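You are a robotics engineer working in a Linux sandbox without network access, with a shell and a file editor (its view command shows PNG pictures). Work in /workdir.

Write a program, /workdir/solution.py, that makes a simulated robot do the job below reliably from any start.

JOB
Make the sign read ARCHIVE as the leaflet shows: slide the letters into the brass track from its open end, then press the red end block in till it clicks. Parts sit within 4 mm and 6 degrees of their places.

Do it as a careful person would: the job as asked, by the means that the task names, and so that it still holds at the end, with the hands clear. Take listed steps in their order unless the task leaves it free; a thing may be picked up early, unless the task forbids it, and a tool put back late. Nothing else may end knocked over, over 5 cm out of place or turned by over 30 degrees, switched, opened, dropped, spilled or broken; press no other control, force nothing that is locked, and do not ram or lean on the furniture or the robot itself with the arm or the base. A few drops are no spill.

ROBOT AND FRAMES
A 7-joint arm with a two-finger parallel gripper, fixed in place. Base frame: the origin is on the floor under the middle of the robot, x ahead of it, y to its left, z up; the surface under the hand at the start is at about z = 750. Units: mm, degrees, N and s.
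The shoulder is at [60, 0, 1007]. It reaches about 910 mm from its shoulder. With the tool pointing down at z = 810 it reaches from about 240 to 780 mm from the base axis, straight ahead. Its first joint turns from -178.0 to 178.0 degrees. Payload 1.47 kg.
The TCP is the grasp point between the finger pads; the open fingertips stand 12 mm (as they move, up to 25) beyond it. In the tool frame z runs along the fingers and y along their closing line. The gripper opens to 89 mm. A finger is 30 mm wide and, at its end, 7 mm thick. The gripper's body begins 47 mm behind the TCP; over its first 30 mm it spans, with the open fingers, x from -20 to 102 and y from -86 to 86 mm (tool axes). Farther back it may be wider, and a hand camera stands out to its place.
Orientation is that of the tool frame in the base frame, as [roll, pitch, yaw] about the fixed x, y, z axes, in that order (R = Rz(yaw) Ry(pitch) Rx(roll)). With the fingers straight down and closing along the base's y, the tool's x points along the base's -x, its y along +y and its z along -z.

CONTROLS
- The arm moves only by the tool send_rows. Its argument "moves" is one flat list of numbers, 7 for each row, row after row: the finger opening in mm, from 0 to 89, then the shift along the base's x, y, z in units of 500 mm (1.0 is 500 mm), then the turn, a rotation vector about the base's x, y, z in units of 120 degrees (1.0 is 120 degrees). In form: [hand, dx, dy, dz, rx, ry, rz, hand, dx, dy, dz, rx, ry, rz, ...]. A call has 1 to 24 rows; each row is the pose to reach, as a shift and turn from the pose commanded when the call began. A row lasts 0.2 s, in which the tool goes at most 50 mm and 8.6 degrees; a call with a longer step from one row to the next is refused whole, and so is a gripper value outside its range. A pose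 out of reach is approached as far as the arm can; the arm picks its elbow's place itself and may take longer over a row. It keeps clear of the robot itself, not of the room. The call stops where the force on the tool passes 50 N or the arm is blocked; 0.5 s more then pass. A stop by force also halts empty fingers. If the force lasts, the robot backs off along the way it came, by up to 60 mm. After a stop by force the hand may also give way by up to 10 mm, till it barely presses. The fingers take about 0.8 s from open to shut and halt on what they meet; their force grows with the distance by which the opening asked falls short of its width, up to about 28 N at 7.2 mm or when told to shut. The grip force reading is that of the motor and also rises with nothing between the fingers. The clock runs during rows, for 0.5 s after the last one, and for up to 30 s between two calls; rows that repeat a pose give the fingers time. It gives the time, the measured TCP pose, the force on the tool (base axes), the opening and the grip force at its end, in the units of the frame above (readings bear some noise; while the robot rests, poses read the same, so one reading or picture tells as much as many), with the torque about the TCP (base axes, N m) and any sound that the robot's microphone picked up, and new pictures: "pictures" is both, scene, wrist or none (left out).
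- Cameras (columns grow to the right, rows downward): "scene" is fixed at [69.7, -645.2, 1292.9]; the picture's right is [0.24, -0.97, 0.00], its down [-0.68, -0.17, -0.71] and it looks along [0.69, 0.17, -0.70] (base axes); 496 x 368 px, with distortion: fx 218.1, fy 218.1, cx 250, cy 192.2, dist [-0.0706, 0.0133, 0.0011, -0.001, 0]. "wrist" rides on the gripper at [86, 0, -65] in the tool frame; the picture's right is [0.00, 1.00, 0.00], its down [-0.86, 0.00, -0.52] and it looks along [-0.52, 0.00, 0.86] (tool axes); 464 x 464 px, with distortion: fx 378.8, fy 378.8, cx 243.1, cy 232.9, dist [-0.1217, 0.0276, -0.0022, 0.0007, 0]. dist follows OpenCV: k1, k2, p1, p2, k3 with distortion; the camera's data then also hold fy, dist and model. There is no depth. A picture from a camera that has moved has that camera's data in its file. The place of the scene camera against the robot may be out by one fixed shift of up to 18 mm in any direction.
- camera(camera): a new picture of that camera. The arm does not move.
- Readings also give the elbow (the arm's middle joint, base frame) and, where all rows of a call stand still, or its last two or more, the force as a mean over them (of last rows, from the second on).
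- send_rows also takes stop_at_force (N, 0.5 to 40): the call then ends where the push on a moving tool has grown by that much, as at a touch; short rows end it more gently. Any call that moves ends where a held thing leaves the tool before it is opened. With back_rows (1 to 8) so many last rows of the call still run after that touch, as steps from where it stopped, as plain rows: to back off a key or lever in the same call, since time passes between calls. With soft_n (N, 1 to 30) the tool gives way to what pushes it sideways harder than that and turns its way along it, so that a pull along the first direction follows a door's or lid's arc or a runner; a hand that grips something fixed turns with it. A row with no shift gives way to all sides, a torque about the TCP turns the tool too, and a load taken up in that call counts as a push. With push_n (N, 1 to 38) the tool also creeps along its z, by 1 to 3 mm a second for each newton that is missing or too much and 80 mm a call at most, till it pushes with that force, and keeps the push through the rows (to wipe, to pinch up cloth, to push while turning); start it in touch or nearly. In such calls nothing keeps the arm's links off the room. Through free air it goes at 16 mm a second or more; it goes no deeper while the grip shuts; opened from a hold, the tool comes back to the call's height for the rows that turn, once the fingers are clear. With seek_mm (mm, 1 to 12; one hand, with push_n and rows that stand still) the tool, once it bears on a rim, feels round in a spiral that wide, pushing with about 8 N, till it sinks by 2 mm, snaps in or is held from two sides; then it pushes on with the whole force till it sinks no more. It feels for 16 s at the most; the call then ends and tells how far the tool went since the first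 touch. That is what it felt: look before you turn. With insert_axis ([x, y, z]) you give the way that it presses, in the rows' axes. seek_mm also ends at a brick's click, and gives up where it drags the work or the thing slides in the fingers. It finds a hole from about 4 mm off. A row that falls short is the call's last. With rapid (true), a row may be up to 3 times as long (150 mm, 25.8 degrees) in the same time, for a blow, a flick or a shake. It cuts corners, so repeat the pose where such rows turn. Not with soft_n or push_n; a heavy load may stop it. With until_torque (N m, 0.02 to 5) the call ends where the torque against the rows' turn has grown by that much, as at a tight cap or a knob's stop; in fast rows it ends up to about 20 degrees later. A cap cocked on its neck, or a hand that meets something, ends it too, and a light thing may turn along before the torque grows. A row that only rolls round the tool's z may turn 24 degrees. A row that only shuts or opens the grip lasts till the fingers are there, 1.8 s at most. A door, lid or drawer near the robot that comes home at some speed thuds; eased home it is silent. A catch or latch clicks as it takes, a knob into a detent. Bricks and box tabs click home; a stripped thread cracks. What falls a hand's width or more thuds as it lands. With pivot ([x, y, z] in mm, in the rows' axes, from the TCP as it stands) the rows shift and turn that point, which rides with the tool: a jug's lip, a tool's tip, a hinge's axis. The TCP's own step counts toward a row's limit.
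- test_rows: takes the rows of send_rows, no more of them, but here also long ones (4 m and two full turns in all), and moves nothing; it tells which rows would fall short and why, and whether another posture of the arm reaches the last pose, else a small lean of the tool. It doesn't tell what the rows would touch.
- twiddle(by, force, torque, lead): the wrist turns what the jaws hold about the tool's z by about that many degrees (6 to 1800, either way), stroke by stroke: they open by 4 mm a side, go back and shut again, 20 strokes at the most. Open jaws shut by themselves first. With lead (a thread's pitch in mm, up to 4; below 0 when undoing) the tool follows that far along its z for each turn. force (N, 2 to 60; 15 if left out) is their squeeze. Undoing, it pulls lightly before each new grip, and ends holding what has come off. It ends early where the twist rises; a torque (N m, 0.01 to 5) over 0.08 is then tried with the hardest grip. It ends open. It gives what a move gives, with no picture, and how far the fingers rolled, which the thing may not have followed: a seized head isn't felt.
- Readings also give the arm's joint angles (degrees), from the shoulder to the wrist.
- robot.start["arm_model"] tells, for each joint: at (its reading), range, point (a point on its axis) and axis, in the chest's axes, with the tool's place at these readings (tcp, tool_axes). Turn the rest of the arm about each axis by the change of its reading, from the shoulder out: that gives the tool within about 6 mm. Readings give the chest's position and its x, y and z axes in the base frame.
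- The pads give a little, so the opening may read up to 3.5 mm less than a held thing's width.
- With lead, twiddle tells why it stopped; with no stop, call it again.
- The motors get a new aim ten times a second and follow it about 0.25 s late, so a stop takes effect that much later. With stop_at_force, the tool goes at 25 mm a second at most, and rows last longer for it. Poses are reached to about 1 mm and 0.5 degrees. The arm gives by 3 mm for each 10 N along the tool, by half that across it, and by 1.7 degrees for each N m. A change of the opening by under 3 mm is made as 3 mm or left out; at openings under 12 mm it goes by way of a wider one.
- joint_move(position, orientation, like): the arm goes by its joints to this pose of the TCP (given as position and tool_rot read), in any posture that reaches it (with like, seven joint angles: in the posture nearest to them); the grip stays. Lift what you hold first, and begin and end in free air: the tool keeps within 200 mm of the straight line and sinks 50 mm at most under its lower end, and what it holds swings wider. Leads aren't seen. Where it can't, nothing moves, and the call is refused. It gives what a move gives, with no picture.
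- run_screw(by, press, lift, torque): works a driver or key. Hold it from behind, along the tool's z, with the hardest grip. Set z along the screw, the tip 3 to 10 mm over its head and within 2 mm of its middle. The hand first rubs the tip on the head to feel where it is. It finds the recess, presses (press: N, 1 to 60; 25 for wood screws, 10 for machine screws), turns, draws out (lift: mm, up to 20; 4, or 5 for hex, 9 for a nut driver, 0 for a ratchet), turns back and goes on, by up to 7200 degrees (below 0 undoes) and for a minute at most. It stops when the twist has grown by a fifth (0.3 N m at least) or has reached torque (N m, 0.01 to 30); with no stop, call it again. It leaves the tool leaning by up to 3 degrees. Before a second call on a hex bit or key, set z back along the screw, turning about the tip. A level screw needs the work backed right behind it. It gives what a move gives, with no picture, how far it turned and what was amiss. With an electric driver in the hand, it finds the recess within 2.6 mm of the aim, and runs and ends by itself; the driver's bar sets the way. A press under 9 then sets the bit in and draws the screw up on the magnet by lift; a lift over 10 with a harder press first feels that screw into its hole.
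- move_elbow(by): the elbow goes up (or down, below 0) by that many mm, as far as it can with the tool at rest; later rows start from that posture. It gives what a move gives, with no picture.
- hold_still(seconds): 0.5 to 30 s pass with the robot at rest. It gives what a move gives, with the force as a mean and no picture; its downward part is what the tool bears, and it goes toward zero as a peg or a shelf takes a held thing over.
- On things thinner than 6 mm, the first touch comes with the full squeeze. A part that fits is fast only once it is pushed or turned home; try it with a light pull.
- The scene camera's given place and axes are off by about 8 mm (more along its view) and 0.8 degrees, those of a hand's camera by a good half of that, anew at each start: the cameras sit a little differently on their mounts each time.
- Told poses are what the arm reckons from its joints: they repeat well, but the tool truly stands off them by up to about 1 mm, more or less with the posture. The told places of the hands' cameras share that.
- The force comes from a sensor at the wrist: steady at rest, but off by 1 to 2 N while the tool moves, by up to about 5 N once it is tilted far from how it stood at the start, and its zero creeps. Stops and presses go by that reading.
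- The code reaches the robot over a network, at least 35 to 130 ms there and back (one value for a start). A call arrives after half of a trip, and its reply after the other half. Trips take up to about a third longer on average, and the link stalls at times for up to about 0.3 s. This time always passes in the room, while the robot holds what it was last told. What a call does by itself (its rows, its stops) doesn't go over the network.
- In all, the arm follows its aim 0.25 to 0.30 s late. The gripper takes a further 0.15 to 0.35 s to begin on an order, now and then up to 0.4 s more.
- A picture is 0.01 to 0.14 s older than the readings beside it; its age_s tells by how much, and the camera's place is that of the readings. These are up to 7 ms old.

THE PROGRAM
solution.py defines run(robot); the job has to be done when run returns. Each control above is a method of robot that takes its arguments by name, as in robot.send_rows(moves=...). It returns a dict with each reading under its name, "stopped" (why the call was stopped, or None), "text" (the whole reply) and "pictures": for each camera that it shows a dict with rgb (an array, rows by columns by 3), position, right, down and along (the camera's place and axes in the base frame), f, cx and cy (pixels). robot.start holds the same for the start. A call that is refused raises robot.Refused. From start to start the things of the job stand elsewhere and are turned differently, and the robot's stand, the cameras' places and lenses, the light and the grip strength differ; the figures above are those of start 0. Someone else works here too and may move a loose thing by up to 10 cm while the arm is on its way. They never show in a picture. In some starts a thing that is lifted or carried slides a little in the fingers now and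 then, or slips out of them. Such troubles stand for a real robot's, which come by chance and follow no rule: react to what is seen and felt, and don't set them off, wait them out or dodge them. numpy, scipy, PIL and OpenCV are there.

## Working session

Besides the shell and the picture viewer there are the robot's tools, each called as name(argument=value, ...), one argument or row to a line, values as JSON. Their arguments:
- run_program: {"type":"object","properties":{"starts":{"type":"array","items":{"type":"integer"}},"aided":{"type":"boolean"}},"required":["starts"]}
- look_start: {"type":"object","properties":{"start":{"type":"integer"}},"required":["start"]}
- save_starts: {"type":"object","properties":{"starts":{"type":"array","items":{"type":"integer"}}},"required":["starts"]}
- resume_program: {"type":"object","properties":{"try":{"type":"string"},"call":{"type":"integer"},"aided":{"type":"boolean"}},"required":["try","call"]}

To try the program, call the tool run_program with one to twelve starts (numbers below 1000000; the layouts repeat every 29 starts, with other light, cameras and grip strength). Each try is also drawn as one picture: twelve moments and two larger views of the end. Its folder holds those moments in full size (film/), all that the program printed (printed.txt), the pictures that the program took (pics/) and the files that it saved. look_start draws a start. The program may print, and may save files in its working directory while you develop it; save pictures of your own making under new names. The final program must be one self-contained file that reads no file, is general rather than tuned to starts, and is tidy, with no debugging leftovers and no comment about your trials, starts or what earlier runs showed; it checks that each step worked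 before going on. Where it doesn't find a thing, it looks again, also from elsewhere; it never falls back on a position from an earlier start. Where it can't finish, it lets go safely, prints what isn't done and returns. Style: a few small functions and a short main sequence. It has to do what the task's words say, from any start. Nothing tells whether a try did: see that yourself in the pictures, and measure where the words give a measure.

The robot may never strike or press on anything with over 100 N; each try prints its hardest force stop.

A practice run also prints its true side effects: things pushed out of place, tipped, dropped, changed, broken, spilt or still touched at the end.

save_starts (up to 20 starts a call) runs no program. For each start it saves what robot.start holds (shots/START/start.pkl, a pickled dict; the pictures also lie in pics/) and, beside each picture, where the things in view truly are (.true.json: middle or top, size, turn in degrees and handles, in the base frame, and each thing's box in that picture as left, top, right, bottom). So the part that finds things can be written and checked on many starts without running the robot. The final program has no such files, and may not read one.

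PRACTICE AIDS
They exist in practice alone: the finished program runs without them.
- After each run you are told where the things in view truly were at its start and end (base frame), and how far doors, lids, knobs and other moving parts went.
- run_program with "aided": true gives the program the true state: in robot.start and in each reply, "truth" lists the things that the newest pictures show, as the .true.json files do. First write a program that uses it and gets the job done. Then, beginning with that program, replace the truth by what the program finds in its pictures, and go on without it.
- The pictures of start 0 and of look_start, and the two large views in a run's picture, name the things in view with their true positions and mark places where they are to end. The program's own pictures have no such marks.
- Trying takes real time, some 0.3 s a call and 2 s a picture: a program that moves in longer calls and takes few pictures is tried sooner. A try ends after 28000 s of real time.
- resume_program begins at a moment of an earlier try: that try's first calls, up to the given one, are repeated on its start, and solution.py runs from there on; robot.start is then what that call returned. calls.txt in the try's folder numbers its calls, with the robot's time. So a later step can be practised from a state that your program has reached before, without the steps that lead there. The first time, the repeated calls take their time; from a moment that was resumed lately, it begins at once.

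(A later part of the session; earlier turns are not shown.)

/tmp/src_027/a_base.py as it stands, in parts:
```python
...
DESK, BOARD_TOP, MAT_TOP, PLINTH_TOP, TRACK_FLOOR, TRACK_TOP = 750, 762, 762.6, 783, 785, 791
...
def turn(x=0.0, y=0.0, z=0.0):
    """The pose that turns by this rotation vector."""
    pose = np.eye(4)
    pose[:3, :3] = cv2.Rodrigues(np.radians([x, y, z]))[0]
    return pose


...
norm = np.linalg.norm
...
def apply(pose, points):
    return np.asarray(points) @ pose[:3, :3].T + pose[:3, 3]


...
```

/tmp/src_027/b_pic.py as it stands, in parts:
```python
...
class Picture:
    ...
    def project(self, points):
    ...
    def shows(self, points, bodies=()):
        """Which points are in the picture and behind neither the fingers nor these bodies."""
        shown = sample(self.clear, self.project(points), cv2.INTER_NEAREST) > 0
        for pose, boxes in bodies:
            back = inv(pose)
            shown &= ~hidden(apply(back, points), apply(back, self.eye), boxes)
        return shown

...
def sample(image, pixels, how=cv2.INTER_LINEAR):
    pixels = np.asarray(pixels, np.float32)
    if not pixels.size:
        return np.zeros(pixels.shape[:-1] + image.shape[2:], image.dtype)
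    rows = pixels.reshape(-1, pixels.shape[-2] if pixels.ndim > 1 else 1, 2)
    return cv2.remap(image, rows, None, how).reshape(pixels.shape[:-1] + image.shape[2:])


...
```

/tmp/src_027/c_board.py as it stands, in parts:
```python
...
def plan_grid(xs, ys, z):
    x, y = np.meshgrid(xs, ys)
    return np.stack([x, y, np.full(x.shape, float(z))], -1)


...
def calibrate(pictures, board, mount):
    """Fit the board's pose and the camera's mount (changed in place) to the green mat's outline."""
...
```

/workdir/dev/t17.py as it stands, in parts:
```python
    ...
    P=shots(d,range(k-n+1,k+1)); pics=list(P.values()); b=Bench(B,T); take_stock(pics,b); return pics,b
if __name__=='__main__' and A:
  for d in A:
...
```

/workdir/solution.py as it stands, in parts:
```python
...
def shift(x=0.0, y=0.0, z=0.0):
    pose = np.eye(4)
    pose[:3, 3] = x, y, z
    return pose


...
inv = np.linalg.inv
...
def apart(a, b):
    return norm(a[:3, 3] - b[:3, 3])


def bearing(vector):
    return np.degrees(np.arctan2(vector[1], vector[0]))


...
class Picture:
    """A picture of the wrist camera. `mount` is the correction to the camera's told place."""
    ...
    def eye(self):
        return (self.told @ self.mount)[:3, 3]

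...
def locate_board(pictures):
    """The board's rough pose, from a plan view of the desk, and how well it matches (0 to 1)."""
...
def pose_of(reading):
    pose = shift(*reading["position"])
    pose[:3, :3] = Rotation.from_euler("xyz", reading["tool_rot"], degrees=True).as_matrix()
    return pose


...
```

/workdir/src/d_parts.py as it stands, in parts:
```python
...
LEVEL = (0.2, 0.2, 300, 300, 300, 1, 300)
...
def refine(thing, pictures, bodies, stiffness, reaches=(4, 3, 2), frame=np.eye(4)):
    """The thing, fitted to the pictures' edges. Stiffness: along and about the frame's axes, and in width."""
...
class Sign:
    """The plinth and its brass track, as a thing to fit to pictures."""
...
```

```bash
cd /workdir; cat runs/029_start1016/calls.txt; ls runs/029_start1016/pics; cat runs/029_start1016/pics/002_wrist.json; echo; ls shots | tr '\n' ' '; cat dev/fake.py | head -80
python3 - <<'EOF'
import glob,cv2,numpy as np
ps=sorted(glob.glob('/workdir/runs/029_start1016/pics/*wrist.png'))
ims=[cv2.imread(p) for p in ps][-6:]
cv2.imwrite('/tmp/a.png',np.vstack([np.hstack(ims[:3]),np.hstack(ims[3:6])]))
EOF
```

```text
1 2.0 s joint_move
2 2.1 s camera
3 4.1 s joint_move
4 4.2 s camera
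5 6.2 s joint_move
6 6.3 s camera
7 8.4 s joint_move
8 8.4 s camera
9 10.5 s joint_move
10 10.6 s camera
11 12.6 s joint_move
12 12.7 s camera
000_scene.json
000_scene.png
000_wrist.json
000_wrist.png
002_wrist.json
002_wrist.png
004_wrist.json
004_wrist.png
007_wrist.json
007_wrist.png
009_wrist.json
009_wrist.png
011_wrist.json
011_wrist.png
014_wrist.json
014_wrist.png
{"position": [81.9, -298.5, 1086.2], "right": [0.8648, 0.5021, -0.0006], "down": [0.4299, -0.7396, 0.5179], "along": [0.2596, -0.4483, -0.8554], "f": 378.8, "cx": 243.1, "cy": 232.9, "fy": 378.8, "dist": [-0.1217, 0.0276, -0.0022, 0.0007, 0], "model": "radial", "age_s": 0.021}
0 1 10 11 12 13 14 15 16 17 18 19 2 20 21 22 23 24 25 26 27 28 3 4 5 6 7 8 9 # kinematic dry run of pick/stand/pocket planning: fake.py seed n | fake.py true lo hi
exec(open('/workdir/dev/lib.py').read())
import json,collections
VERB[0]=0
class R: Refused=KeyError
class Fake(Arm):
    pose=posture=None; opening=89
    def __init__(s,st):
        r=R(); r.start=st; super().__init__(r); s.pose=pose_of(st); s.posture=np.array(st['joint angles']); s.notes=[]
    def move(s,goal,pace=0,**o):
        q,ok=s.kinematics.solve(goal)
        if not ok[0] and (q[0,3]<25 or norm((s.kinematics.forward(q)[0][0]-goal)[:3,3])>2 or abs(q[0,6])>174): s.notes.append('unreach')
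        if abs(q[0]-s.posture).max()>60: s.notes.append('jump')
        s.pose,s.posture=goal,q[0]; return True
    def swing(s,goal,q): s.pose,s.posture=goal,q; return True
    def set_grip(s,o): s.grip=s.opening=o
    def look(s): r=R(); r.tool=s.pose; return r
see_part=lambda a,b,p:p; see_hold=lambda a,pic,p,g:g; holds=lambda a,g:True; see_track=lambda *a:None
def touch_down(arm,d,f=3): arm.move(shift(z=-8)@arm.pose); return True
def find_pocket(arm,b,seated,*a): arm.move(seated); return True
CUR=[None]
def part_at(spot,pics,bench,block,thorough):
    p=CUR[0]; pose=p.pose
    if pose[2,2]>0.85: pose=shift(*pose[:2,3],DESK)@turn(z=bearing(pose[:,0]))
    return replace(p,pose=pose)
_ins=inspect
def inspect(a,b,p): CUR[0]=p; _ins(a,b,p)
def layout(s):
    T={}
    for c in('scene','wrist'):
        for t in json.load(open(f'/workdir/shots/{s}/pics/000_{c}.true.json'))['things']: T[t['name']]=t
    return T
BASES={4:(257,-511),9:(434,-476),14:(328,-441),17:(398,-370),19:(434,-405),21:(328,-476),24:(363,-511),26:(328,-441),28:(328,-441)}
FOLD=(shift(329,40)@turn(z=-8),(((0,0,DESK),(240,320,FOLDER_TOP)),))
def trial(s,B,part,others):
    arm=Fake(pickle.load(open(f'/workdir/shots/{s}/start.pkl','rb'))); b=Bench(B,B,clutter=[(B@FOLD[0],FOLD[1])])
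    b.loose=[Part(B@shift(-110,97,762),31,'N'),Part(B@shift(135,97,762),22,'F')]+others
    b.placed=list(WORD if part.name==BLOCK else WORD[:WORD.index(part.name)])
    if gaps(apply(part.pose,part.edges()[0])+[0,0,1.5],b).min()<-1: return None
    b.loose.append(part); n=0
    try:
        travel(arm,b,home_pose(b))
        for n in range(1,6):
            part=[p for p in b.loose if p.name==part.name][0]
            g=pick_up(arm,b,part); f=pocket_pose(arm,b,part,g)
            if f is None: put_down(arm,b)
            else:
                set_in_pocket(arm,b,part,g,f); travel(arm,b,pusher(arm,b,126,800)); return f'ok{n}'+''.join(set(arm.notes))
        return 'loop'
    except Trouble as e: return f'{n} {e}'
def rests(name): return (turn(),*lying_poses(name==BLOCK))
C=collections.Counter(); t0=time.time()
def report(s,B,p,k,res):
    if res is None: return
    C[res]+=1
    if len(res)>3: print(s,p.name,'rest',k,apply(inv(B),p.centre)[:2].round(),round(bearing(p.pose[:,0 if k!=1 else 1])),'r',round(norm(p.centre[:2]-[60,0])),res,flush=True)
def board(s):
    T=layout(s); return T,shift(*(T['sign base']['centre'][:2] if 'sign base' in T else BASES[s]))@turn(z=-135)
if sys.argv[1]=='true':
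    for s in range(int(sys.argv[2]),int(sys.argv[3])):
        T,B=board(s)
        for n,t in T.items():
            name=BLOCK if n==BLOCK else n.split()[1].upper() if n.startswith('letter') else ''
            if name not in [*WORD,BLOCK]: continue
            k=0 if t['tilt']<20 else 1 if t['tilt']==90 else 2
            for flip in (0,180)[:1+(k>0)]:
                p=Part(np.eye(4),WIDTH[name],name); z=750 if t['foot_top_z'][0]<755 else 762
                p.pose=shift(*t['centre'][:2],z)@turn(z=t['yaw']+flip)@grounded(p,rests(name)[k])
                report(s,B,p,k,trial(s,B,p,[]))
elif sys.argv[1].isdigit():
    rng=np.random.default_rng(int(sys.argv[1]))
    for i in range(int(sys.argv[2])):
        s=int(rng.integers(29)); T,B=board(s); name=rng.choice([*WORD,BLOCK,BLOCK,BLOCK]).item(); k=int(rng.choice([0,2] if name==BLOCK else [0,1,2]))
        p=Part(np.eye(4),WIDTH[name],name); c=apply(B,[rng.uniform(-340,340),rng.uniform(-200,140),0]); z=Bench(B,B).ground(c)
        p.pose=shift(*c[:2],z)@turn(z=rng.uniform(0,360))@grounded(p,rests(name)[k]@turn(z=180*int(rng.integers(2))))
        report(s,B,p,k,trial(s,B,p,[]))
if C: print(dict(C),round(time.time()-t0))
```

save_starts(
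  starts=[1016],
)

```text
shots/1016: start.pkl, pics/000_scene.true.json, pics/000_wrist.true.json
```

View /tmp/a.png

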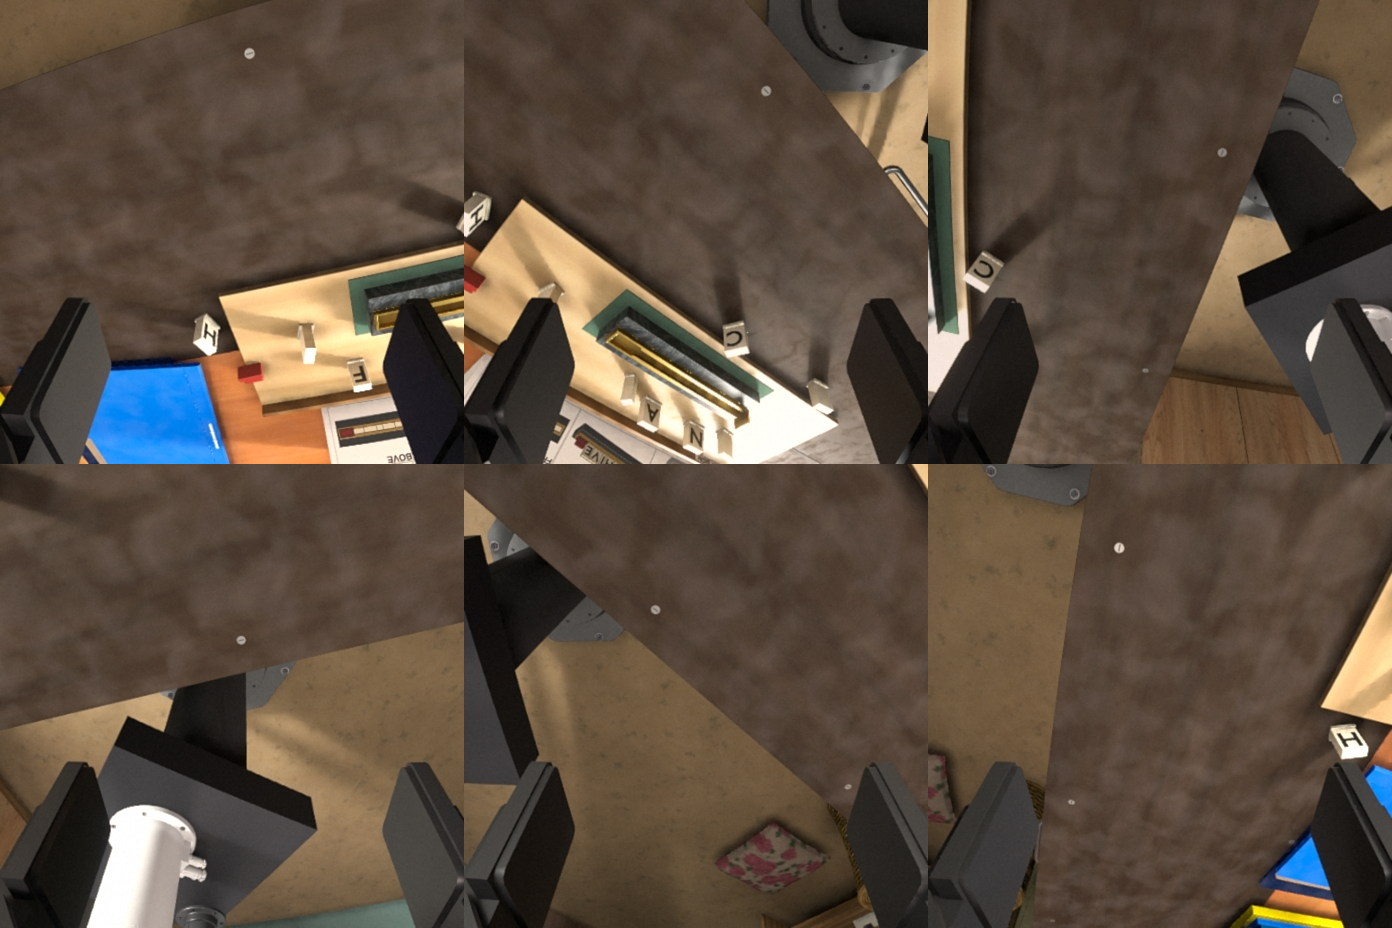

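```bash
cd /workdir/dev; cat > t40.py <<'EOF'
import sys,glob,json,pickle,time
sys.path.insert(0,'/workdir')
from solution import *
CAM=None
def load(p,cam):
    j=json.load(open(p.replace('.png','.json'))); j['rgb']=cv2.imread(p)[...,::-1].copy()
    told=shift(*j['position']); told[:3,:3]=np.array([j['right'],j['down'],j['along']]).T
    return Picture(j,told@inv(cam),88.7,np.eye(4))
st=pickle.load(open('/workdir/shots/1016/start.pkl','rb'))
w=st['pictures']['wrist']; told=shift(*w['position']); told[:3,:3]=np.array([w['right'],w['down'],w['along']]).T
CAM=inv(pose_of(st))@told
def pics(d,n=6):
    ps=sorted(glob.glob(d+'/pics/*wrist.png'),key=lambda p:int(p.split('/')[-1].split('_')[0]))
    return [load(p,CAM) for p in ps[1:1+n]]
if __name__=='__main__':
    print(st['position'],st['tool_rot'],st['joint angles'])
    P=pics('/workdir/runs/029_start1016')
    m,b=locate_board(P); print(m,b[:2,3],bearing(b[:,0]))
    for d in sorted(glob.glob('/workdir/runs/02[789]_*')):
        P=pics(d); P=[p for p in P if apart(p.tool,P[0].tool)<10]; m,b=locate_board(P); print(d[-4:],len(P),P[0].tool[:3,3].round(),round(m,2),b[:2,3],round(bearing(b[:,0])),flush=True)
EOF
python3 t40.py
```

```text
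[125.2, -373.6, 1020.3] [-180.0, 0.0, -180.0] [-80.2, -19.1, 0.1, 127.4, 0.0, 71.7, 99.8]
0.7170326 [-242. -230.] -50.99999999999999
1020 6 [ 342. -244. 1107.] 0.81 [ 358. -482.] -135
1022 6 [ -38. -424. 1077.] 0.79 [ 256. -506.] -135
1031 5 [ 338. -390. 1043.] 0.78 [ 364. -404.] -135
1034 5 [ 243. -316. 1069.] 0.8 [ 400. -440.] -135
1035 6 [ 116. -365. 1036.] 0.79 [ 358. -410.] -135
1036 6 [ 157. -436. 1111.] 0.83 [ 364. -476.] -135
1039 5 [ 210. -306. 1116.] 0.81 [ 322. -512.] -135
1040 6 [ 419. -183. 1046.] 0.8 [ 460. -440.] -135
1041 5 [ 424.   -3. 1014.] 0.86 [ 328. -428.] -135
1042 6 [ 444. -137. 1010.] 0.79 [ 460. -446.] -135
1015 6 [ 205. -438. 1008.] 0.75 [ 394. -374.] -138
1017 6 [ -79. -426. 1060.] 0.83 [ 256. -512.] -135
1019 6 [ 416. -205. 1030.] 0.85 [ 256. -506.] -135
1021 5 [ 388.  -61. 1105.] 0.82 [ 364. -470.] -135
1028 6 [  89. -417. 1042.] 0.78 [ 292. -470.] -135
1032 5 [ 426.  -26. 1015.] 0.87 [ 394. -362.] -135
1033 5 [ 195. -373. 1115.] 0.81 [ 256. -512.] -135
1037 5 [ 317. -392. 1095.] 0.76 [ 292. -542.] -135
1038 6 [ 106. -493. 1082.] 0.78 [ 358. -542.] -135
1043 6 [ 388. -253. 1070.] 0.8 [ 334. -434.] -135
1016 6 [ 126. -374. 1020.] 0.72 [-242. -230.] -51
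1018 6 [ 385. -253. 1079.] 0.85 [ 400. -368.] -135
1023 6 [ 430. -317. 1053.] 0.78 [ 394. -440.] -135
1024 6 [  60. -391. 1101.] 0.78 [ 448. -470.] -135
1025 5 [ 224. -432. 1046.] 0.85 [ 400. -368.] -135
1026 5 [ 518.  -44. 1011.] 0.8 [ 400. -506.] -135
1027 6 [ 430. -238. 1091.] 0.81 [ 328. -440.] -135
1029 5 [ 446.  -31. 1034.] 0.81 [ 334. -440.] -135
1030 5 [ 307. -431. 1068.] 0.77 [ 400. -368.] -135
```

```bash
cd /workdir/dev; cat > t41.py <<'EOF'
from t40 import *
print(pickle.load(open('/workdir/shots/1/start.pkl','rb'))['position'],st['position'])
def maps(pictures):
    cell = 6
    axis = np.arange(-1100, 1101, cell)
    grid = plan_grid(axis, axis, BOARD_TOP)
    total, count = np.zeros((*grid.shape[:2],3)), np.zeros(grid.shape[:2])
    for picture in pictures:
        weight = picture.shows(grid) * (300 / norm(grid - picture.eye, axis=2)) ** 2
        total += weight[...,None] * np.log(sample(picture.smooth, picture.project(grid)) + 20)
        count += weight
    seen = (count > 0).astype(np.float32)
    red,green,blue = np.float32(np.moveaxis(total,-1,0) / (count + 1e-9))
    plan=np.minimum(red,green); G=np.float32((green-red>0.06)&(green-blue>-0.1))
    around = plan_grid(*[np.arange(-372, 373, cell)] * 2, 0)
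    M=[];S=[];V=[]
    for yaw in range(0, 360, 3):
        x, y, _ = np.moveaxis(apply(turn(z=-yaw), around), -1, 0)
        window = np.float32((abs(x) < 315) & (y > -100) & (y < 150))
        mat=(abs(x) <= 130) & (abs(y) <= 45)
        wood = (abs(x) < 275) & (y > -58) & ~mat
        ring=np.float32(mat&((abs(x)>114.5)|(abs(y)>30)))
        bright = window * wood
        n, b, p, pp, pb,g,v = (cv2.filter2D(image, -1, kernel, borderType=cv2.BORDER_CONSTANT) for image, kernel in
                           ((seen, window), (seen, bright), (plan, window), (plan ** 2, window), (plan, bright),(G,ring/ring.sum()-bright/bright.sum()),(seen,ring/ring.sum())))
        n = np.maximum(n, 1)
        match = (pb - p * b / n) / np.sqrt(np.maximum((pp - p * p / n) * (b - b * b / n), 1e3))
        match *= np.minimum(1, n / window.sum() / 0.6)
        M.append(match);S.append(g);V.append(n/window.sum())
    return grid,np.array(M),np.array(S),np.array(V),G,np.exp(np.dstack([blue,green,red]))-20
if __name__=='__main__':
  for d in sorted(glob.glob('/workdir/runs/02[789]_*')+glob.glob('/workdir/runs/020_*')):
    P=pics(d); P=[p for p in P if apart(p.tool,P[0].tool)<10]
    grid,M,S,V,G,im=maps(P)
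    T=M*np.clip(S/0.25,0,1); i=np.unravel_index(T.argmax(),T.shape); c=grid[i[1:]]
    far=(norm(grid-c,axis=2)>60)[None]|(abs((np.arange(0,360,3)-i[0]*3+180)%360-180)>20)[:,None,None]
    j=np.unravel_index((T*far).argmax(),T.shape)
    vfar=(norm(grid-c,axis=2)>200)[None]
    print(d[-8:],c[:2],i[0]*3,'match %.2f green %.2f cover %.2f | second %.2f at'%(M[i],S[i],V[i],T[j]),(grid[j[1:]]-c)[:2],j[0]*3,'| far: T %.2f M %.2f S %.2f'%((T*vfar).max(),(M*vfar).max(),(S*vfar).max()),flush=True)
    if '1016' in d: cv2.imwrite('/tmp/a.png',cv2.resize(np.hstack([im,np.dstack([G]*3)*255]).clip(0,255).astype(np.uint8),None,fx=2,fy=2))
EOF
time python3 t41.py
```

```text
[425.9, -322.4, 1028.1] [125.2, -373.6, 1020.3]
_start62 [ 256. -512.] 225 match 0.84 green 0.58 cover 0.99 | second 0.55 at [-42.  48.] 222 | far: T 0.52 M 0.64 S 0.89
_start65 [ 256. -512.] 225 match 0.76 green 0.52 cover 0.95 | second 0.52 at [-48. -48.] 225 | far: T 0.50 M 0.62 S 0.59
_start66 [ 394. -440.] 225 match 0.77 green 0.76 cover 1.00 | second 0.58 at [-48.  42.] 225 | far: T 0.42 M 0.57 S 0.90
_start67 [ 424. -476.] 225 match 0.80 green 0.43 cover 0.99 | second 0.55 at [-42.  48.] 222 | far: T 0.49 M 0.60 S 0.59
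_start68 [ 406. -374.] 228 match 0.76 green 0.58 cover 0.97 | second 0.65 at [336. 738.] 33 | far: T 0.65 M 0.68 S 0.93
_start69 [ 400. -506.] 225 match 0.82 green 0.40 cover 0.74 | second 0.61 at [312. 672.] 249 | far: T 0.61 M 0.61 S 0.93
_start70 [ 316. -446.] 225 match 0.70 green 0.49 cover 0.99 | second 0.57 at [-36.  54.] 222 | far: T 0.51 M 0.63 S 0.61
_start73 [ 400. -368.] 225 match 0.62 green 0.52 cover 0.88 | second 0.56 at [-54.  48.] 228 | far: T 0.42 M 0.62 S 0.28
_start76 [ 256. -512.] 225 match 0.84 green 0.67 cover 0.95 | second 0.55 at [276. 684.] 66 | far: T 0.55 M 0.55 S 0.85
_start80 [ 292. -542.] 225 match 0.79 green 0.81 cover 1.00 | second 0.54 at [384. 726.] 33 | far: T 0.54 M 0.65 S 0.89
tart1020 [ 358. -482.] 225 match 0.81 green 0.44 cover 1.00 | second 0.61 at [342. 588.] 240 | far: T 0.61 M 0.64 S 0.92
tart1022 [ 256. -506.] 225 match 0.79 green 0.47 cover 1.00 | second 0.52 at [-42. -48.] 225 | far: T 0.50 M 0.68 S 0.77
tart1031 [ 364. -404.] 225 match 0.78 green 0.78 cover 1.00 | second 0.57 at [-42.  54.] 222 | far: T 0.48 M 0.61 S 0.92
tart1034 [ 406. -440.] 225 match 0.80 green 0.35 cover 0.93 | second 0.54 at [174. 594.] 24 | far: T 0.54 M 0.63 S 0.79
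tart1035 [ 358. -410.] 225 match 0.79 green 0.50 cover 0.98 | second 0.58 at [-42.  48.] 225 | far: T 0.50 M 0.66 S 0.48
tart1036 [ 364. -476.] 225 match 0.83 green 0.48 cover 1.00 | second 0.57 at [-42.  48.] 222 | far: T 0.51 M 0.70 S 0.85
tart1039 [ 322. -512.] 225 match 0.81 green 0.38 cover 0.93 | second 0.58 at [-498.  714.] 312 | far: T 0.58 M 0.63 S 0.92
tart1040 [ 460. -440.] 225 match 0.80 green 0.40 cover 0.97 | second 0.59 at [270. 696.] 30 | far: T 0.59 M 0.59 S 0.93
tart1041 [ 328. -428.] 225 match 0.86 green 0.32 cover 0.67 | second 0.59 at [276. 708.] 69 | far: T 0.59 M 0.61 S 0.90
tart1042 [ 460. -446.] 225 match 0.79 green 0.36 cover 0.90 | second 0.57 at [318. 630.] 267 | far: T 0.57 M 0.57 S 0.81
tart1015 [ 394. -380.] 222 match 0.73 green 0.27 cover 0.96 | second 0.52 at [-42.  54.] 222 | far: T 0.19 M 0.58 S 0.16
tart1017 [ 256. -512.] 225 match 0.83 green 0.54 cover 0.98 | second 0.54 at [-720.  564.] 225 | far: T 0.54 M 0.63 S 0.70
tart1019 [ 256. -506.] 225 match 0.85 green 0.52 cover 0.88 | second 0.61 at [420. 594.] 243 | far: T 0.61 M 0.61 S 0.91
tart1021 [ 364. -470.] 225 match 0.82 green 0.41 cover 0.94 | second 0.58 at [444. 642.] 222 | far: T 0.58 M 0.67 S 0.91
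tart1028 [ 292. -470.] 225 match 0.78 green 0.52 cover 0.99 | second 0.55 at [138. 480.] 357 | far: T 0.55 M 0.65 S 0.52
tart1032 [ 394. -362.] 225 match 0.87 green 0.59 cover 0.86 | second 0.56 at [-48. -48.] 225 | far: T 0.55 M 0.63 S 0.93
tart1033 [ 256. -512.] 225 match 0.81 green 0.37 cover 1.00 | second 0.56 at [270. 696.] 30 | far: T 0.56 M 0.66 S 0.90
tart1037 [ 292. -542.] 225 match 0.76 green 0.76 cover 1.00 | second 0.59 at [330. 714.] 48 | far: T 0.59 M 0.69 S 0.89
tart1038 [ 358. -542.] 225 match 0.78 green 0.55 cover 0.99 | second 0.57 at [306. 276.] 201 | far: T 0.57 M 0.59 S 0.76
tart1043 [ 334. -434.] 225 match 0.80 green 0.81 cover 1.00 | second 0.55 at [-48.  42.] 225 | far: T 0.50 M 0.63 S 0.91
tart1016 [ 436. -398.] 225 match 0.70 green 0.48 cover 0.95 | second 0.52 at [-48. -48.] 225 | far: T 0.30 M 0.72 S 0.43
tart1018 [ 400. -368.] 225 match 0.85 green 0.86 cover 1.00 | second 0.59 at [-42.  48.] 222 | far: T 0.58 M 0.65 S 0.94
tart1023 [ 394. -440.] 225 match 0.78 green 0.59 cover 1.00 | second 0.57 at [-42.  54.] 222 | far: T 0.53 M 0.62 S 0.91
tart1024 [ 448. -470.] 225 match 0.78 green 0.34 cover 0.99 | second 0.59 at [ 84. 552.] 30 | far: T 0.59 M 0.62 S 0.82
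tart1025 [ 400. -368.] 225 match 0.85 green 0.86 cover 0.97 | second 0.56 at [-42. -48.] 225 | far: T 0.39 M 0.68 S 0.49
tart1026 [ 400. -506.] 225 match 0.80 green 0.37 cover 0.58 | second 0.58 at [426. 654.] 225 | far: T 0.58 M 0.58 S 0.90
tart1027 [ 328. -440.] 225 match 0.80 green 0.75 cover 1.00 | second 0.60 at [348. 732.] 48 | far: T 0.60 M 0.63 S 0.89
tart1029 [ 334. -440.] 225 match 0.81 green 0.52 cover 0.75 | second 0.61 at [294. 732.] 69 | far: T 0.61 M 0.63 S 0.88
tart1030 [ 400. -368.] 225 match 0.77 green 0.76 cover 1.00 | second 0.53 at [-48.  54.] 222 | far: T 0.43 M 0.62 S 0.74
real	3m18.324s
user	3m10.941s
sys	0m7.008s
```

View /tmp/a.png

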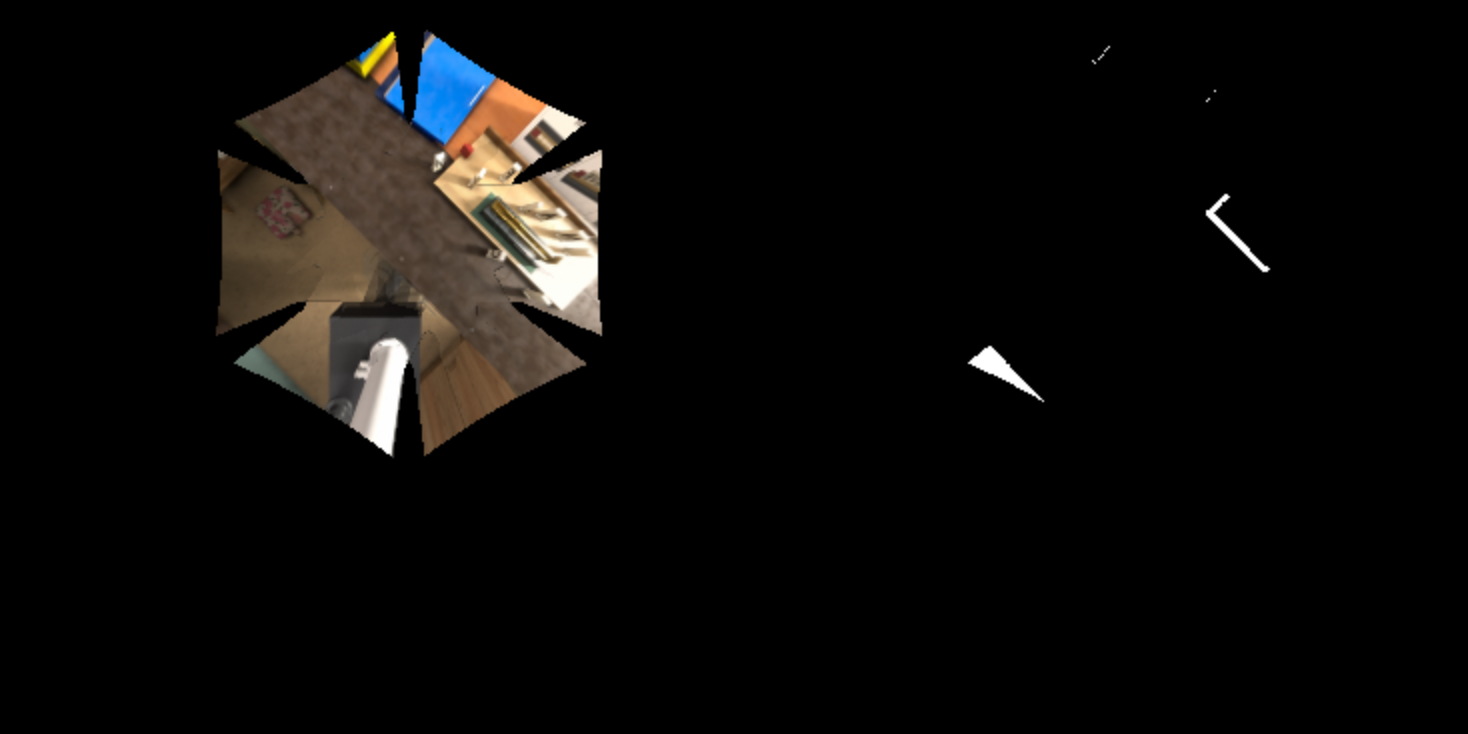

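```bash
cd /workdir/dev; cat > t42.py <<'EOF'
from t40 import *
def maps(pictures):
    cell = 6
    axis = np.arange(-1100, 1101, cell)
    grid = plan_grid(axis, axis, BOARD_TOP)
    total, count = np.zeros((*grid.shape[:2],3)), np.zeros(grid.shape[:2])
    for picture in pictures:
        weight = picture.shows(grid) * (300 / norm(grid - picture.eye, axis=2)) ** 2
        total += weight[...,None] * np.log(sample(picture.smooth, picture.project(grid)) + 20)
        count += weight
    seen = (count > 0).astype(np.float32)
    red,green,blue = np.float32(np.moveaxis(total,-1,0) / (count + 1e-9))
    plan=np.minimum(red,green); G=np.float32((green-red>0.04)&(green-blue>-0.1))
    G*=1-cv2.dilate(cv2.erode(G,np.ones((7,7))),np.ones((25,25)))
    around = plan_grid(*[np.arange(-372, 373, cell)] * 2, 0)
    M=[];S=[];V=[]
    for yaw in range(0, 360, 3):
        x, y, _ = np.moveaxis(apply(turn(z=-yaw), around), -1, 0)
        window = np.float32((abs(x) < 315) & (y > -100) & (y < 150))
        mat=(abs(x) <= 130) & (abs(y) <= 45)
        wood = (abs(x) < 275) & (y > -58) & ~mat
        ring=np.float32(mat&((abs(x)>114.5)|(abs(y)>30)))
        bright = window * wood
        n, b, p, pp, pb,g = (cv2.filter2D(image, -1, kernel, borderType=cv2.BORDER_CONSTANT) for image, kernel in
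                           ((seen, window), (seen, bright), (plan, window), (plan ** 2, window), (plan, bright),(G,ring/ring.sum())))
        n = np.maximum(n, 1)
        match = (pb - p * b / n) / np.sqrt(np.maximum((pp - p * p / n) * (b - b * b / n), 1e3))
        match *= np.minimum(1, n / window.sum() / 0.6)
        M.append(match);S.append(g);V.append((pb - p * b / n)/np.maximum(b-b*b/n,10))
    return grid,np.array(M),np.array(S),np.array(V)
if __name__=='__main__':
  for d in sorted(glob.glob('/workdir/runs/02[789]_*')+glob.glob('/workdir/runs/020_*'))[int(sys.argv[1])::2]:
    P=pics(d); P=[p for p in P if apart(p.tool,P[0].tool)<10]
    grid,M,S,V=maps(P)
    T=M*np.clip(S/0.2,0,1); i=np.unravel_index(T.argmax(),T.shape); c=grid[i[1:]]
    vfar=(norm(grid-c,axis=2)>200)[None]
    j=np.unravel_index((T*vfar).argmax(),T.shape);k=np.unravel_index((M*vfar).argmax(),T.shape)
    print(d[-8:],c[:2],i[0]*3,'match %.2f green %.2f contrast %.2f | far T %.2f (contrast %.2f) | far M %.2f (contrast %.2f) | flip %.2f'%(M[i],S[i],V[i],T[j],V[j],M[k],V[k],T[5:25].max()),flush=True)
EOF
export OMP_NUM_THREADS=1; python3 t42.py 0 > /tmp/o0 & python3 t42.py 1 > /tmp/o1; wait; cat /tmp/o0 /tmp/o1
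```

```text
_start62 [ 256. -512.] 225 match 0.84 green 0.66 contrast 0.70 | far T 0.26 (contrast 0.27) | far M 0.64 (contrast 0.20) | flip 0.20
_start66 [ 394. -440.] 225 match 0.77 green 0.82 contrast 0.64 | far T 0.32 (contrast 0.17) | far M 0.57 (contrast 0.63) | flip 0.32
_start68 [ 406. -374.] 228 match 0.76 green 0.70 contrast 0.65 | far T 0.42 (contrast 0.48) | far M 0.68 (contrast 0.46) | flip 0.21
_start70 [ 316. -446.] 225 match 0.70 green 0.66 contrast 0.58 | far T 0.27 (contrast 0.25) | far M 0.63 (contrast 0.74) | flip 0.19
_start76 [ 256. -512.] 225 match 0.84 green 0.74 contrast 0.75 | far T 0.44 (contrast 0.33) | far M 0.55 (contrast 0.32) | flip 0.43
tart1020 [ 358. -482.] 225 match 0.81 green 0.52 contrast 0.68 | far T 0.22 (contrast 0.38) | far M 0.64 (contrast 0.26) | flip 0.21
tart1031 [ 364. -404.] 225 match 0.78 green 0.84 contrast 0.70 | far T 0.37 (contrast 0.14) | far M 0.61 (contrast 0.72) | flip 0.26
tart1035 [ 358. -410.] 225 match 0.79 green 0.59 contrast 0.73 | far T 0.53 (contrast 0.51) | far M 0.66 (contrast 0.62) | flip 0.49
tart1039 [ 322. -512.] 225 match 0.81 green 0.42 contrast 0.70 | far T 0.53 (contrast 0.45) | far M 0.63 (contrast 0.23) | flip 0.36
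tart1041 [ 328. -428.] 225 match 0.86 green 0.33 contrast 0.80 | far T 0.42 (contrast 0.32) | far M 0.61 (contrast 0.43) | flip 0.42
tart1015 [ 394. -374.] 222 match 0.75 green 0.24 contrast 0.66 | far T 0.29 (contrast 0.35) | far M 0.58 (contrast 0.68) | flip 0.29
tart1019 [ 256. -506.] 225 match 0.85 green 0.55 contrast 0.72 | far T 0.37 (contrast 0.39) | far M 0.61 (contrast 0.22) | flip 0.28
tart1028 [ 292. -470.] 225 match 0.78 green 0.57 contrast 0.71 | far T 0.24 (contrast 0.34) | far M 0.65 (contrast 0.73) | flip 0.07
tart1033 [ 256. -512.] 225 match 0.81 green 0.42 contrast 0.70 | far T 0.24 (contrast 0.12) | far M 0.66 (contrast 0.58) | flip 0.06
tart1038 [ 358. -542.] 225 match 0.78 green 0.60 contrast 0.75 | far T 0.46 (contrast 0.48) | far M 0.59 (contrast 0.54) | flip 0.37
tart1016 [ 436. -398.] 225 match 0.70 green 0.48 contrast 0.66 | far T 0.16 (contrast 0.39) | far M 0.72 (contrast 0.26) | flip 0.13
tart1023 [ 394. -440.] 225 match 0.78 green 0.70 contrast 0.63 | far T 0.28 (contrast 0.29) | far M 0.62 (contrast 0.67) | flip 0.30
tart1025 [ 400. -368.] 225 match 0.85 green 0.90 contrast 0.77 | far T 0.56 (contrast 0.17) | far M 0.68 (contrast 0.23) | flip 0.36
tart1027 [ 328. -440.] 225 match 0.80 green 0.84 contrast 0.65 | far T 0.62 (contrast 0.63) | far M 0.63 (contrast 0.82) | flip 0.38
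tart1030 [ 400. -368.] 225 match 0.77 green 0.82 contrast 0.70 | far T 0.48 (contrast 0.49) | far M 0.62 (contrast 0.85) | flip 0.41
_start65 [ 256. -512.] 225 match 0.76 green 0.53 contrast 0.72 | far T 0.49 (contrast 0.25) | far M 0.62 (contrast 0.27) | flip 0.47
_start67 [ 424. -476.] 225 match 0.80 green 0.45 contrast 0.70 | far T 0.29 (contrast 0.56) | far M 0.60 (contrast 0.76) | flip 0.10
_start69 [ 400. -506.] 225 match 0.82 green 0.43 contrast 0.76 | far T 0.16 (contrast 0.14) | far M 0.61 (contrast 0.32) | flip 0.12
_start73 [ 400. -368.] 225 match 0.62 green 0.57 contrast 0.67 | far T 0.51 (contrast 0.17) | far M 0.62 (contrast 0.25) | flip 0.22
_start80 [ 292. -542.] 225 match 0.79 green 0.84 contrast 0.69 | far T 0.53 (contrast 0.54) | far M 0.65 (contrast 0.67) | flip 0.29
tart1022 [ 256. -506.] 225 match 0.79 green 0.50 contrast 0.72 | far T 0.52 (contrast 0.41) | far M 0.68 (contrast 0.62) | flip 0.51
tart1034 [ 406. -440.] 225 match 0.80 green 0.39 contrast 0.73 | far T 0.20 (contrast 0.29) | far M 0.63 (contrast 0.52) | flip 0.04
tart1036 [ 364. -476.] 225 match 0.83 green 0.52 contrast 0.70 | far T 0.21 (contrast 0.35) | far M 0.70 (contrast 0.66) | flip 0.10
tart1040 [ 460. -440.] 225 match 0.80 green 0.40 contrast 0.73 | far T 0.32 (contrast 0.46) | far M 0.59 (contrast 0.23) | flip 0.28
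tart1042 [ 460. -446.] 225 match 0.79 green 0.40 contrast 0.69 | far T 0.41 (contrast 0.30) | far M 0.57 (contrast 0.27) | flip 0.23
tart1017 [ 256. -512.] 225 match 0.83 green 0.55 contrast 0.81 | far T 0.39 (contrast 0.42) | far M 0.63 (contrast 0.66) | flip 0.37
tart1021 [ 364. -470.] 225 match 0.82 green 0.44 contrast 0.73 | far T 0.67 (contrast 0.64) | far M 0.67 (contrast 0.65) | flip 0.21
tart1032 [ 394. -362.] 225 match 0.87 green 0.29 contrast 0.82 | far T 0.53 (contrast 0.58) | far M 0.63 (contrast 0.34) | flip 0.30
tart1037 [ 292. -542.] 225 match 0.76 green 0.77 contrast 0.65 | far T 0.61 (contrast 0.44) | far M 0.69 (contrast 0.68) | flip 0.44
tart1043 [ 334. -434.] 225 match 0.80 green 0.83 contrast 0.66 | far T 0.63 (contrast 0.63) | far M 0.63 (contrast 0.63) | flip 0.43
tart1018 [ 400. -368.] 225 match 0.85 green 0.88 contrast 0.68 | far T 0.43 (contrast 0.51) | far M 0.65 (contrast 0.66) | flip 0.21
tart1024 [ 448. -470.] 225 match 0.78 green 0.40 contrast 0.72 | far T 0.35 (contrast 0.18) | far M 0.62 (contrast 0.60) | flip 0.35
tart1026 [ 406. -506.] 225 match 0.78 green 0.17 contrast 0.77 | far T 0.35 (contrast 0.24) | far M 0.58 (contrast 0.36) | flip 0.32
tart1029 [ 334. -440.] 225 match 0.81 green 0.27 contrast 0.73 | far T 0.36 (contrast 0.40) | far M 0.63 (contrast 0.56) | flip 0.19
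```

```bash
cd /workdir/dev; cat > t43.py <<'EOF'
from t42 import *
for d in sorted(glob.glob('/workdir/runs/02[789]_*')+glob.glob('/workdir/runs/020_*'))[int(sys.argv[1])::2]:
    P=pics(d); P=[p for p in P if apart(p.tool,P[0].tool)<10]
    mount=np.eye(4)
    for p in P: p.mount=mount
    grid,M,S,V=maps(P)
    T=M*np.clip(S/0.2,0,1); out=[]
    for n in range(4):
        if n==3: T=M*keep
        i=np.unravel_index(T.argmax(),T.shape); c=grid[i[1:]]; b=shift(*c[:2])@turn(z=3*i[0])
        if n==0: B=b; keep=(norm(grid-c,axis=2)>100)[None]
        mount[:]=np.eye(4)
        try: b2,ag=calibrate(P,b,mount); s=refine(Sign(b2),P,[],LEVEL)
        except Exception as e: out.append(repr(e)); continue
        out.append('%s T%.2f ag %.2f fit %.2f ev %d'%(apply(inv(B),c)[:2].round().astype(int) if n else '',T[i],ag,s.fit,s.evidence))
        T=T*(norm(grid-c,axis=2)>40)[None]
    print(d[-4:],' | '.join(out),flush=True)
EOF
export OMP_NUM_THREADS=1; python3 t43.py 0 > /tmp/o0 & python3 t43.py 1 > /tmp/o1; wait; cat /tmp/o0 /tmp/o1
```

```text
rt62  T0.84 ag 0.96 fit 0.55 ev 701 | [ -8 -42] T0.60 ag 0.07 fit 0.13 ev -177 | [42  0] T0.58 ag 0.75 fit 0.06 ev 499 | [ 242 -598] T0.64 ag 0.01 fit 0.04 ev -83
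rt66  T0.77 ag 0.94 fit 0.45 ev 572 | [ -8 -42] T0.61 ag 0.16 fit 0.08 ev -224 | [ 30 -55] T0.54 ag 0.35 fit 0.05 ev -371 | [339  93] T0.57 ag 0.14 fit 0.12 ev -13
rt68  T0.76 ag 0.80 fit 0.58 ev 324 | [42 -2] T0.58 ag 0.38 fit 0.03 ev 104 | [ 11 -39] T0.55 ag 0.15 fit 0.19 ev -50 | [-204 -563] T0.68 ag 0.11 fit 0.01 ev -85
rt70  T0.70 ag 0.95 fit 0.57 ev 880 | [ -8 -51] T0.61 ag 0.34 fit 0.06 ev -206 | [-42   0] T0.53 ag 0.77 fit 0.10 ev 660 | [246 458] T0.63 ag 0.11 fit 0.00 ev -19
rt76  T0.84 ag 0.81 fit 0.62 ev 342 | [42  0] T0.64 ag 0.42 fit 0.01 ev 140 | [-13 -38] T0.61 ag 0.81 fit 0.62 ev 342 | [-679 -288] T0.55 ag 0.17 fit 0.00 ev -45
1020  T0.81 ag 0.95 fit 0.63 ev 632 | [-42   0] T0.63 ag 0.95 fit 0.63 ev 631 | [42  0] T0.62 ag 0.70 fit 0.03 ev 379 | [  30 -598] T0.64 ag 0.08 fit 0.00 ev -163
1031  T0.78 ag 0.94 fit 0.51 ev 1044 | [ -8 -59] T0.60 ag 0.39 fit 0.04 ev -303 | [42  0] T0.57 ag 0.71 fit 0.08 ev 675 | [390 153] T0.61 ag 0.19 fit 0.04 ev -124
1035  T0.79 ag 0.93 fit 0.43 ev 616 | [  0 -42] T0.63 ag 0.93 fit 0.43 ev 616 | [42  0] T0.58 ag 0.93 fit 0.43 ev 616 | [ -85 -704] T0.66 ag 0.19 fit 0.09 ev -46
1039  T0.81 ag 0.81 fit 0.53 ev 547 | [  0 -42] T0.60 ag 0.43 fit 0.43 ev 231 | [42  0] T0.58 ag 0.81 fit 0.53 ev 548 | [ -17 -585] T0.63 ag 0.01 fit 0.01 ev -205
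1041  T0.86 ag 0.26 fit 0.28 ev 153 | [42  0] T0.63 ag 0.26 fit 0.27 ev 153 | [-42   0] T0.61 ag 0.26 fit 0.27 ev 152 | [-412 -165] T0.61 ag 0.01 fit 0.02 ev -565
1015  T0.75 ag 0.93 fit 0.55 ev 534 | [42  2] T0.59 ag 0.93 fit 0.55 ev 534 | [ -5 -60] T0.56 ag 0.29 fit 0.03 ev -154 | [374 164] T0.58 ag 0.34 fit 0.05 ev -158
1019  T0.85 ag 0.79 fit 0.56 ev 196 | [42  0] T0.63 ag 0.43 fit 0.04 ev 19 | [-42   0] T0.59 ag 0.79 fit 0.56 ev 197 | [-717 -123] T0.61 ag 0.01 fit 0.02 ev -149
1028  T0.78 ag 0.95 fit 0.45 ev 787 | [  0 -42] T0.62 ag 0.34 fit 0.20 ev 118 | [42  0] T0.58 ag 0.95 fit 0.45 ev 788 | [-395    4] T0.65 ag 0.08 fit 0.07 ev -39
1033  T0.81 ag 0.95 fit 0.55 ev 646 | [42  0] T0.62 ag 0.76 fit 0.05 ev 444 | [-42   0] T0.60 ag 0.61 fit 0.02 ev 314 | [-199 -717] T0.66 ag 0.22 fit 0.00 ev -116
1038  T0.78 ag 0.92 fit 0.41 ev 596 | [  0 -42] T0.64 ag 0.27 fit 0.14 ev 97 | [-42   0] T0.58 ag 0.59 fit 0.05 ev 375 | [-407   17] T0.59 ag 0.09 fit 0.07 ev -73
1016  T0.70 ag 0.71 fit 0.39 ev 316 | [  8 -51] T0.58 ag 0.36 fit 0.35 ev 296 | [42  0] T0.58 ag 0.49 fit 0.23 ev 258 | [ 361 -598] T0.72 ag 0.02 fit 0.02 ev -101
1023  T0.78 ag 0.96 fit 0.53 ev 858 | [-17 -59] T0.59 ag 0.08 fit 0.04 ev -366 | [-42   0] T0.57 ag 0.96 fit 0.52 ev 856 | [-255 -602] T0.62 ag 0.06 fit 0.00 ev -101
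1025  T0.85 ag 0.95 fit 0.61 ev 678 | [42  0] T0.65 ag 0.68 fit 0.18 ev 497 | [-42   0] T0.60 ag 0.73 fit 0.06 ev 399 | [ 386 -590] T0.68 ag 0.00 fit 0.01 ev -107
1027  T0.80 ag 0.94 fit 0.53 ev 459 | [-204 -696] T0.62 ag 0.21 fit 0.00 ev -103 | [42  0] T0.59 ag 0.74 fit 0.04 ev 244 | [378 182] T0.63 ag 0.20 fit 0.02 ev -76
1030  T0.77 ag 0.94 fit 0.54 ev 956 | [-42   0] T0.59 ag 0.74 fit 0.08 ev 630 | [ -4 -64] T0.56 ag 0.33 fit 0.03 ev -259 | [382 170] T0.62 ag 0.26 fit 0.02 ev -113
rt65  T0.76 ag 0.46 fit 0.47 ev 248 | [42  0] T0.62 ag 0.36 fit 0.15 ev 163 | [-42   0] T0.57 ag 0.34 fit 0.04 ev 192 | [-301 -225] T0.62 ag 0.01 fit 0.03 ev -105
rt67  T0.80 ag 0.91 fit 0.36 ev 537 | [42  0] T0.60 ag 0.53 fit 0.04 ev 245 | [  0 -42] T0.59 ag 0.29 fit 0.14 ev 36 | [378 191] T0.60 ag 0.29 fit 0.08 ev -107
rt69  T0.82 ag 0.36 fit 0.41 ev 163 | [42  0] T0.63 ag 0.19 fit 0.04 ev 83 | [  0 -42] T0.57 ag 0.36 fit 0.41 ev 163 | [-696 -255] T0.61 ag 0.18 fit 0.05 ev -118
rt73  T0.62 ag 0.74 fit 0.51 ev 247 | [  0 -42] T0.61 ag 0.74 fit 0.51 ev 246 | [42  0] T0.54 ag 0.46 fit 0.23 ev 183 | [ 441 -594] T0.62 ag 0.00 fit 0.00 ev -102
rt80  T0.79 ag 0.91 fit 0.59 ev 614 | [42  0] T0.60 ag 0.73 fit 0.06 ev 352 | [  8 -42] T0.57 ag 0.34 fit 0.02 ev -201 | [-386 -675] T0.65 ag 0.04 fit 0.00 ev -102
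1022  T0.79 ag 0.78 fit 0.45 ev 447 | [42  0] T0.60 ag 0.55 fit 0.12 ev 333 | [-13 -38] T0.56 ag 0.78 fit 0.45 ev 447 | [-412   13] T0.68 ag 0.09 fit 0.22 ev -15
1034  T0.80 ag 0.88 fit 0.50 ev 610 | [42  0] T0.61 ag 0.60 fit 0.04 ev 374 | [ 13 -55] T0.53 ag 0.08 fit 0.10 ev -109 | [-233 -700] T0.63 ag 0.19 fit 0.04 ev -89
1036  T0.83 ag 0.95 fit 0.51 ev 823 | [42  0] T0.63 ag 0.58 fit 0.04 ev 468 | [ -8 -59] T0.58 ag 0.04 fit 0.06 ev -351 | [-110 -764] T0.70 ag 0.22 fit 0.00 ev -71
1040  T0.80 ag 0.82 fit 0.59 ev 494 | [-42   0] T0.54 ag 0.82 fit 0.59 ev 494 | [42  0] T0.54 ag 0.56 fit 0.03 ev 310 | [-687 -305] T0.59 ag 0.00 fit 0.00 ev -81
1042  T0.79 ag 0.60 fit 0.52 ev 275 | [42  0] T0.59 ag 0.29 fit 0.03 ev 96 | [-42   0] T0.54 ag 0.60 fit 0.52 ev 274 | [-488 -284] T0.57 ag 0.22 fit 0.02 ev -229
1017  T0.83 ag 0.49 fit 0.44 ev 320 | [-42   0] T0.61 ag 0.39 fit 0.05 ev 230 | [42  0] T0.57 ag 0.49 fit 0.44 ev 320 | [373 161] T0.63 ag 0.05 fit 0.02 ev -108
1021  T0.82 ag 0.51 fit 0.53 ev 271 | [ -98 -776] T0.67 ag 0.14 fit 0.05 ev -116 | [42  0] T0.63 ag 0.52 fit 0.53 ev 270 | [-102 -772] T0.67 ag 0.14 fit 0.05 ev -116
1032  T0.87 ag 0.47 fit 0.56 ev 216 | [42  0] T0.66 ag 0.32 fit 0.01 ev 87 | [-42   0] T0.58 ag 0.27 fit 0.02 ev 70 | [-182 -556] T0.63 ag 0.11 fit 0.01 ev -145
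1037  T0.76 ag 0.94 fit 0.54 ev 495 | [-356 -687] T0.61 ag 0.01 fit 0.00 ev -100 | [ -4 -47] T0.60 ag 0.08 fit 0.08 ev -328 | [-233  301] T0.69 ag 0.11 fit 0.02 ev -89
1043  T0.80 ag 0.95 fit 0.57 ev 568 | [-208 -683] T0.63 ag 0.19 fit 0.01 ev -88 | [  0 -51] T0.59 ag 0.33 fit 0.05 ev -193 | [-208 -683] T0.63 ag 0.19 fit 0.01 ev -88
1018  T0.85 ag 0.93 fit 0.41 ev 751 | [42  0] T0.64 ag 0.75 fit 0.06 ev 500 | [  0 -51] T0.61 ag 0.33 fit 0.06 ev -390 | [-229  475] T0.65 ag 0.17 fit 0.05 ev -10
1024  T0.78 ag 0.49 fit 0.37 ev 321 | [42  0] T0.60 ag 0.49 fit 0.37 ev 322 | [ 13 -38] T0.57 ag 0.49 fit 0.37 ev 322 | [-399    0] T0.62 ag 0.08 fit 0.09 ev -49
1026  T0.67 ag 0.23 fit 0.50 ev 140 | [  0 -42] T0.56 ag 0.23 fit 0.50 ev 140 | [-42   0] T0.54 ag 0.23 fit 0.50 ev 140 | [-280 -518] T0.58 ag 0.01 fit 0.03 ev -159
1029  T0.81 ag 0.40 fit 0.53 ev 206 | [-42   0] T0.61 ag 0.40 fit 0.53 ev 206 | [-13 -38] T0.60 ag 0.40 fit 0.53 ev 206 | [-272 -569] T0.63 ag 0.11 fit 0.04 ev -77
```

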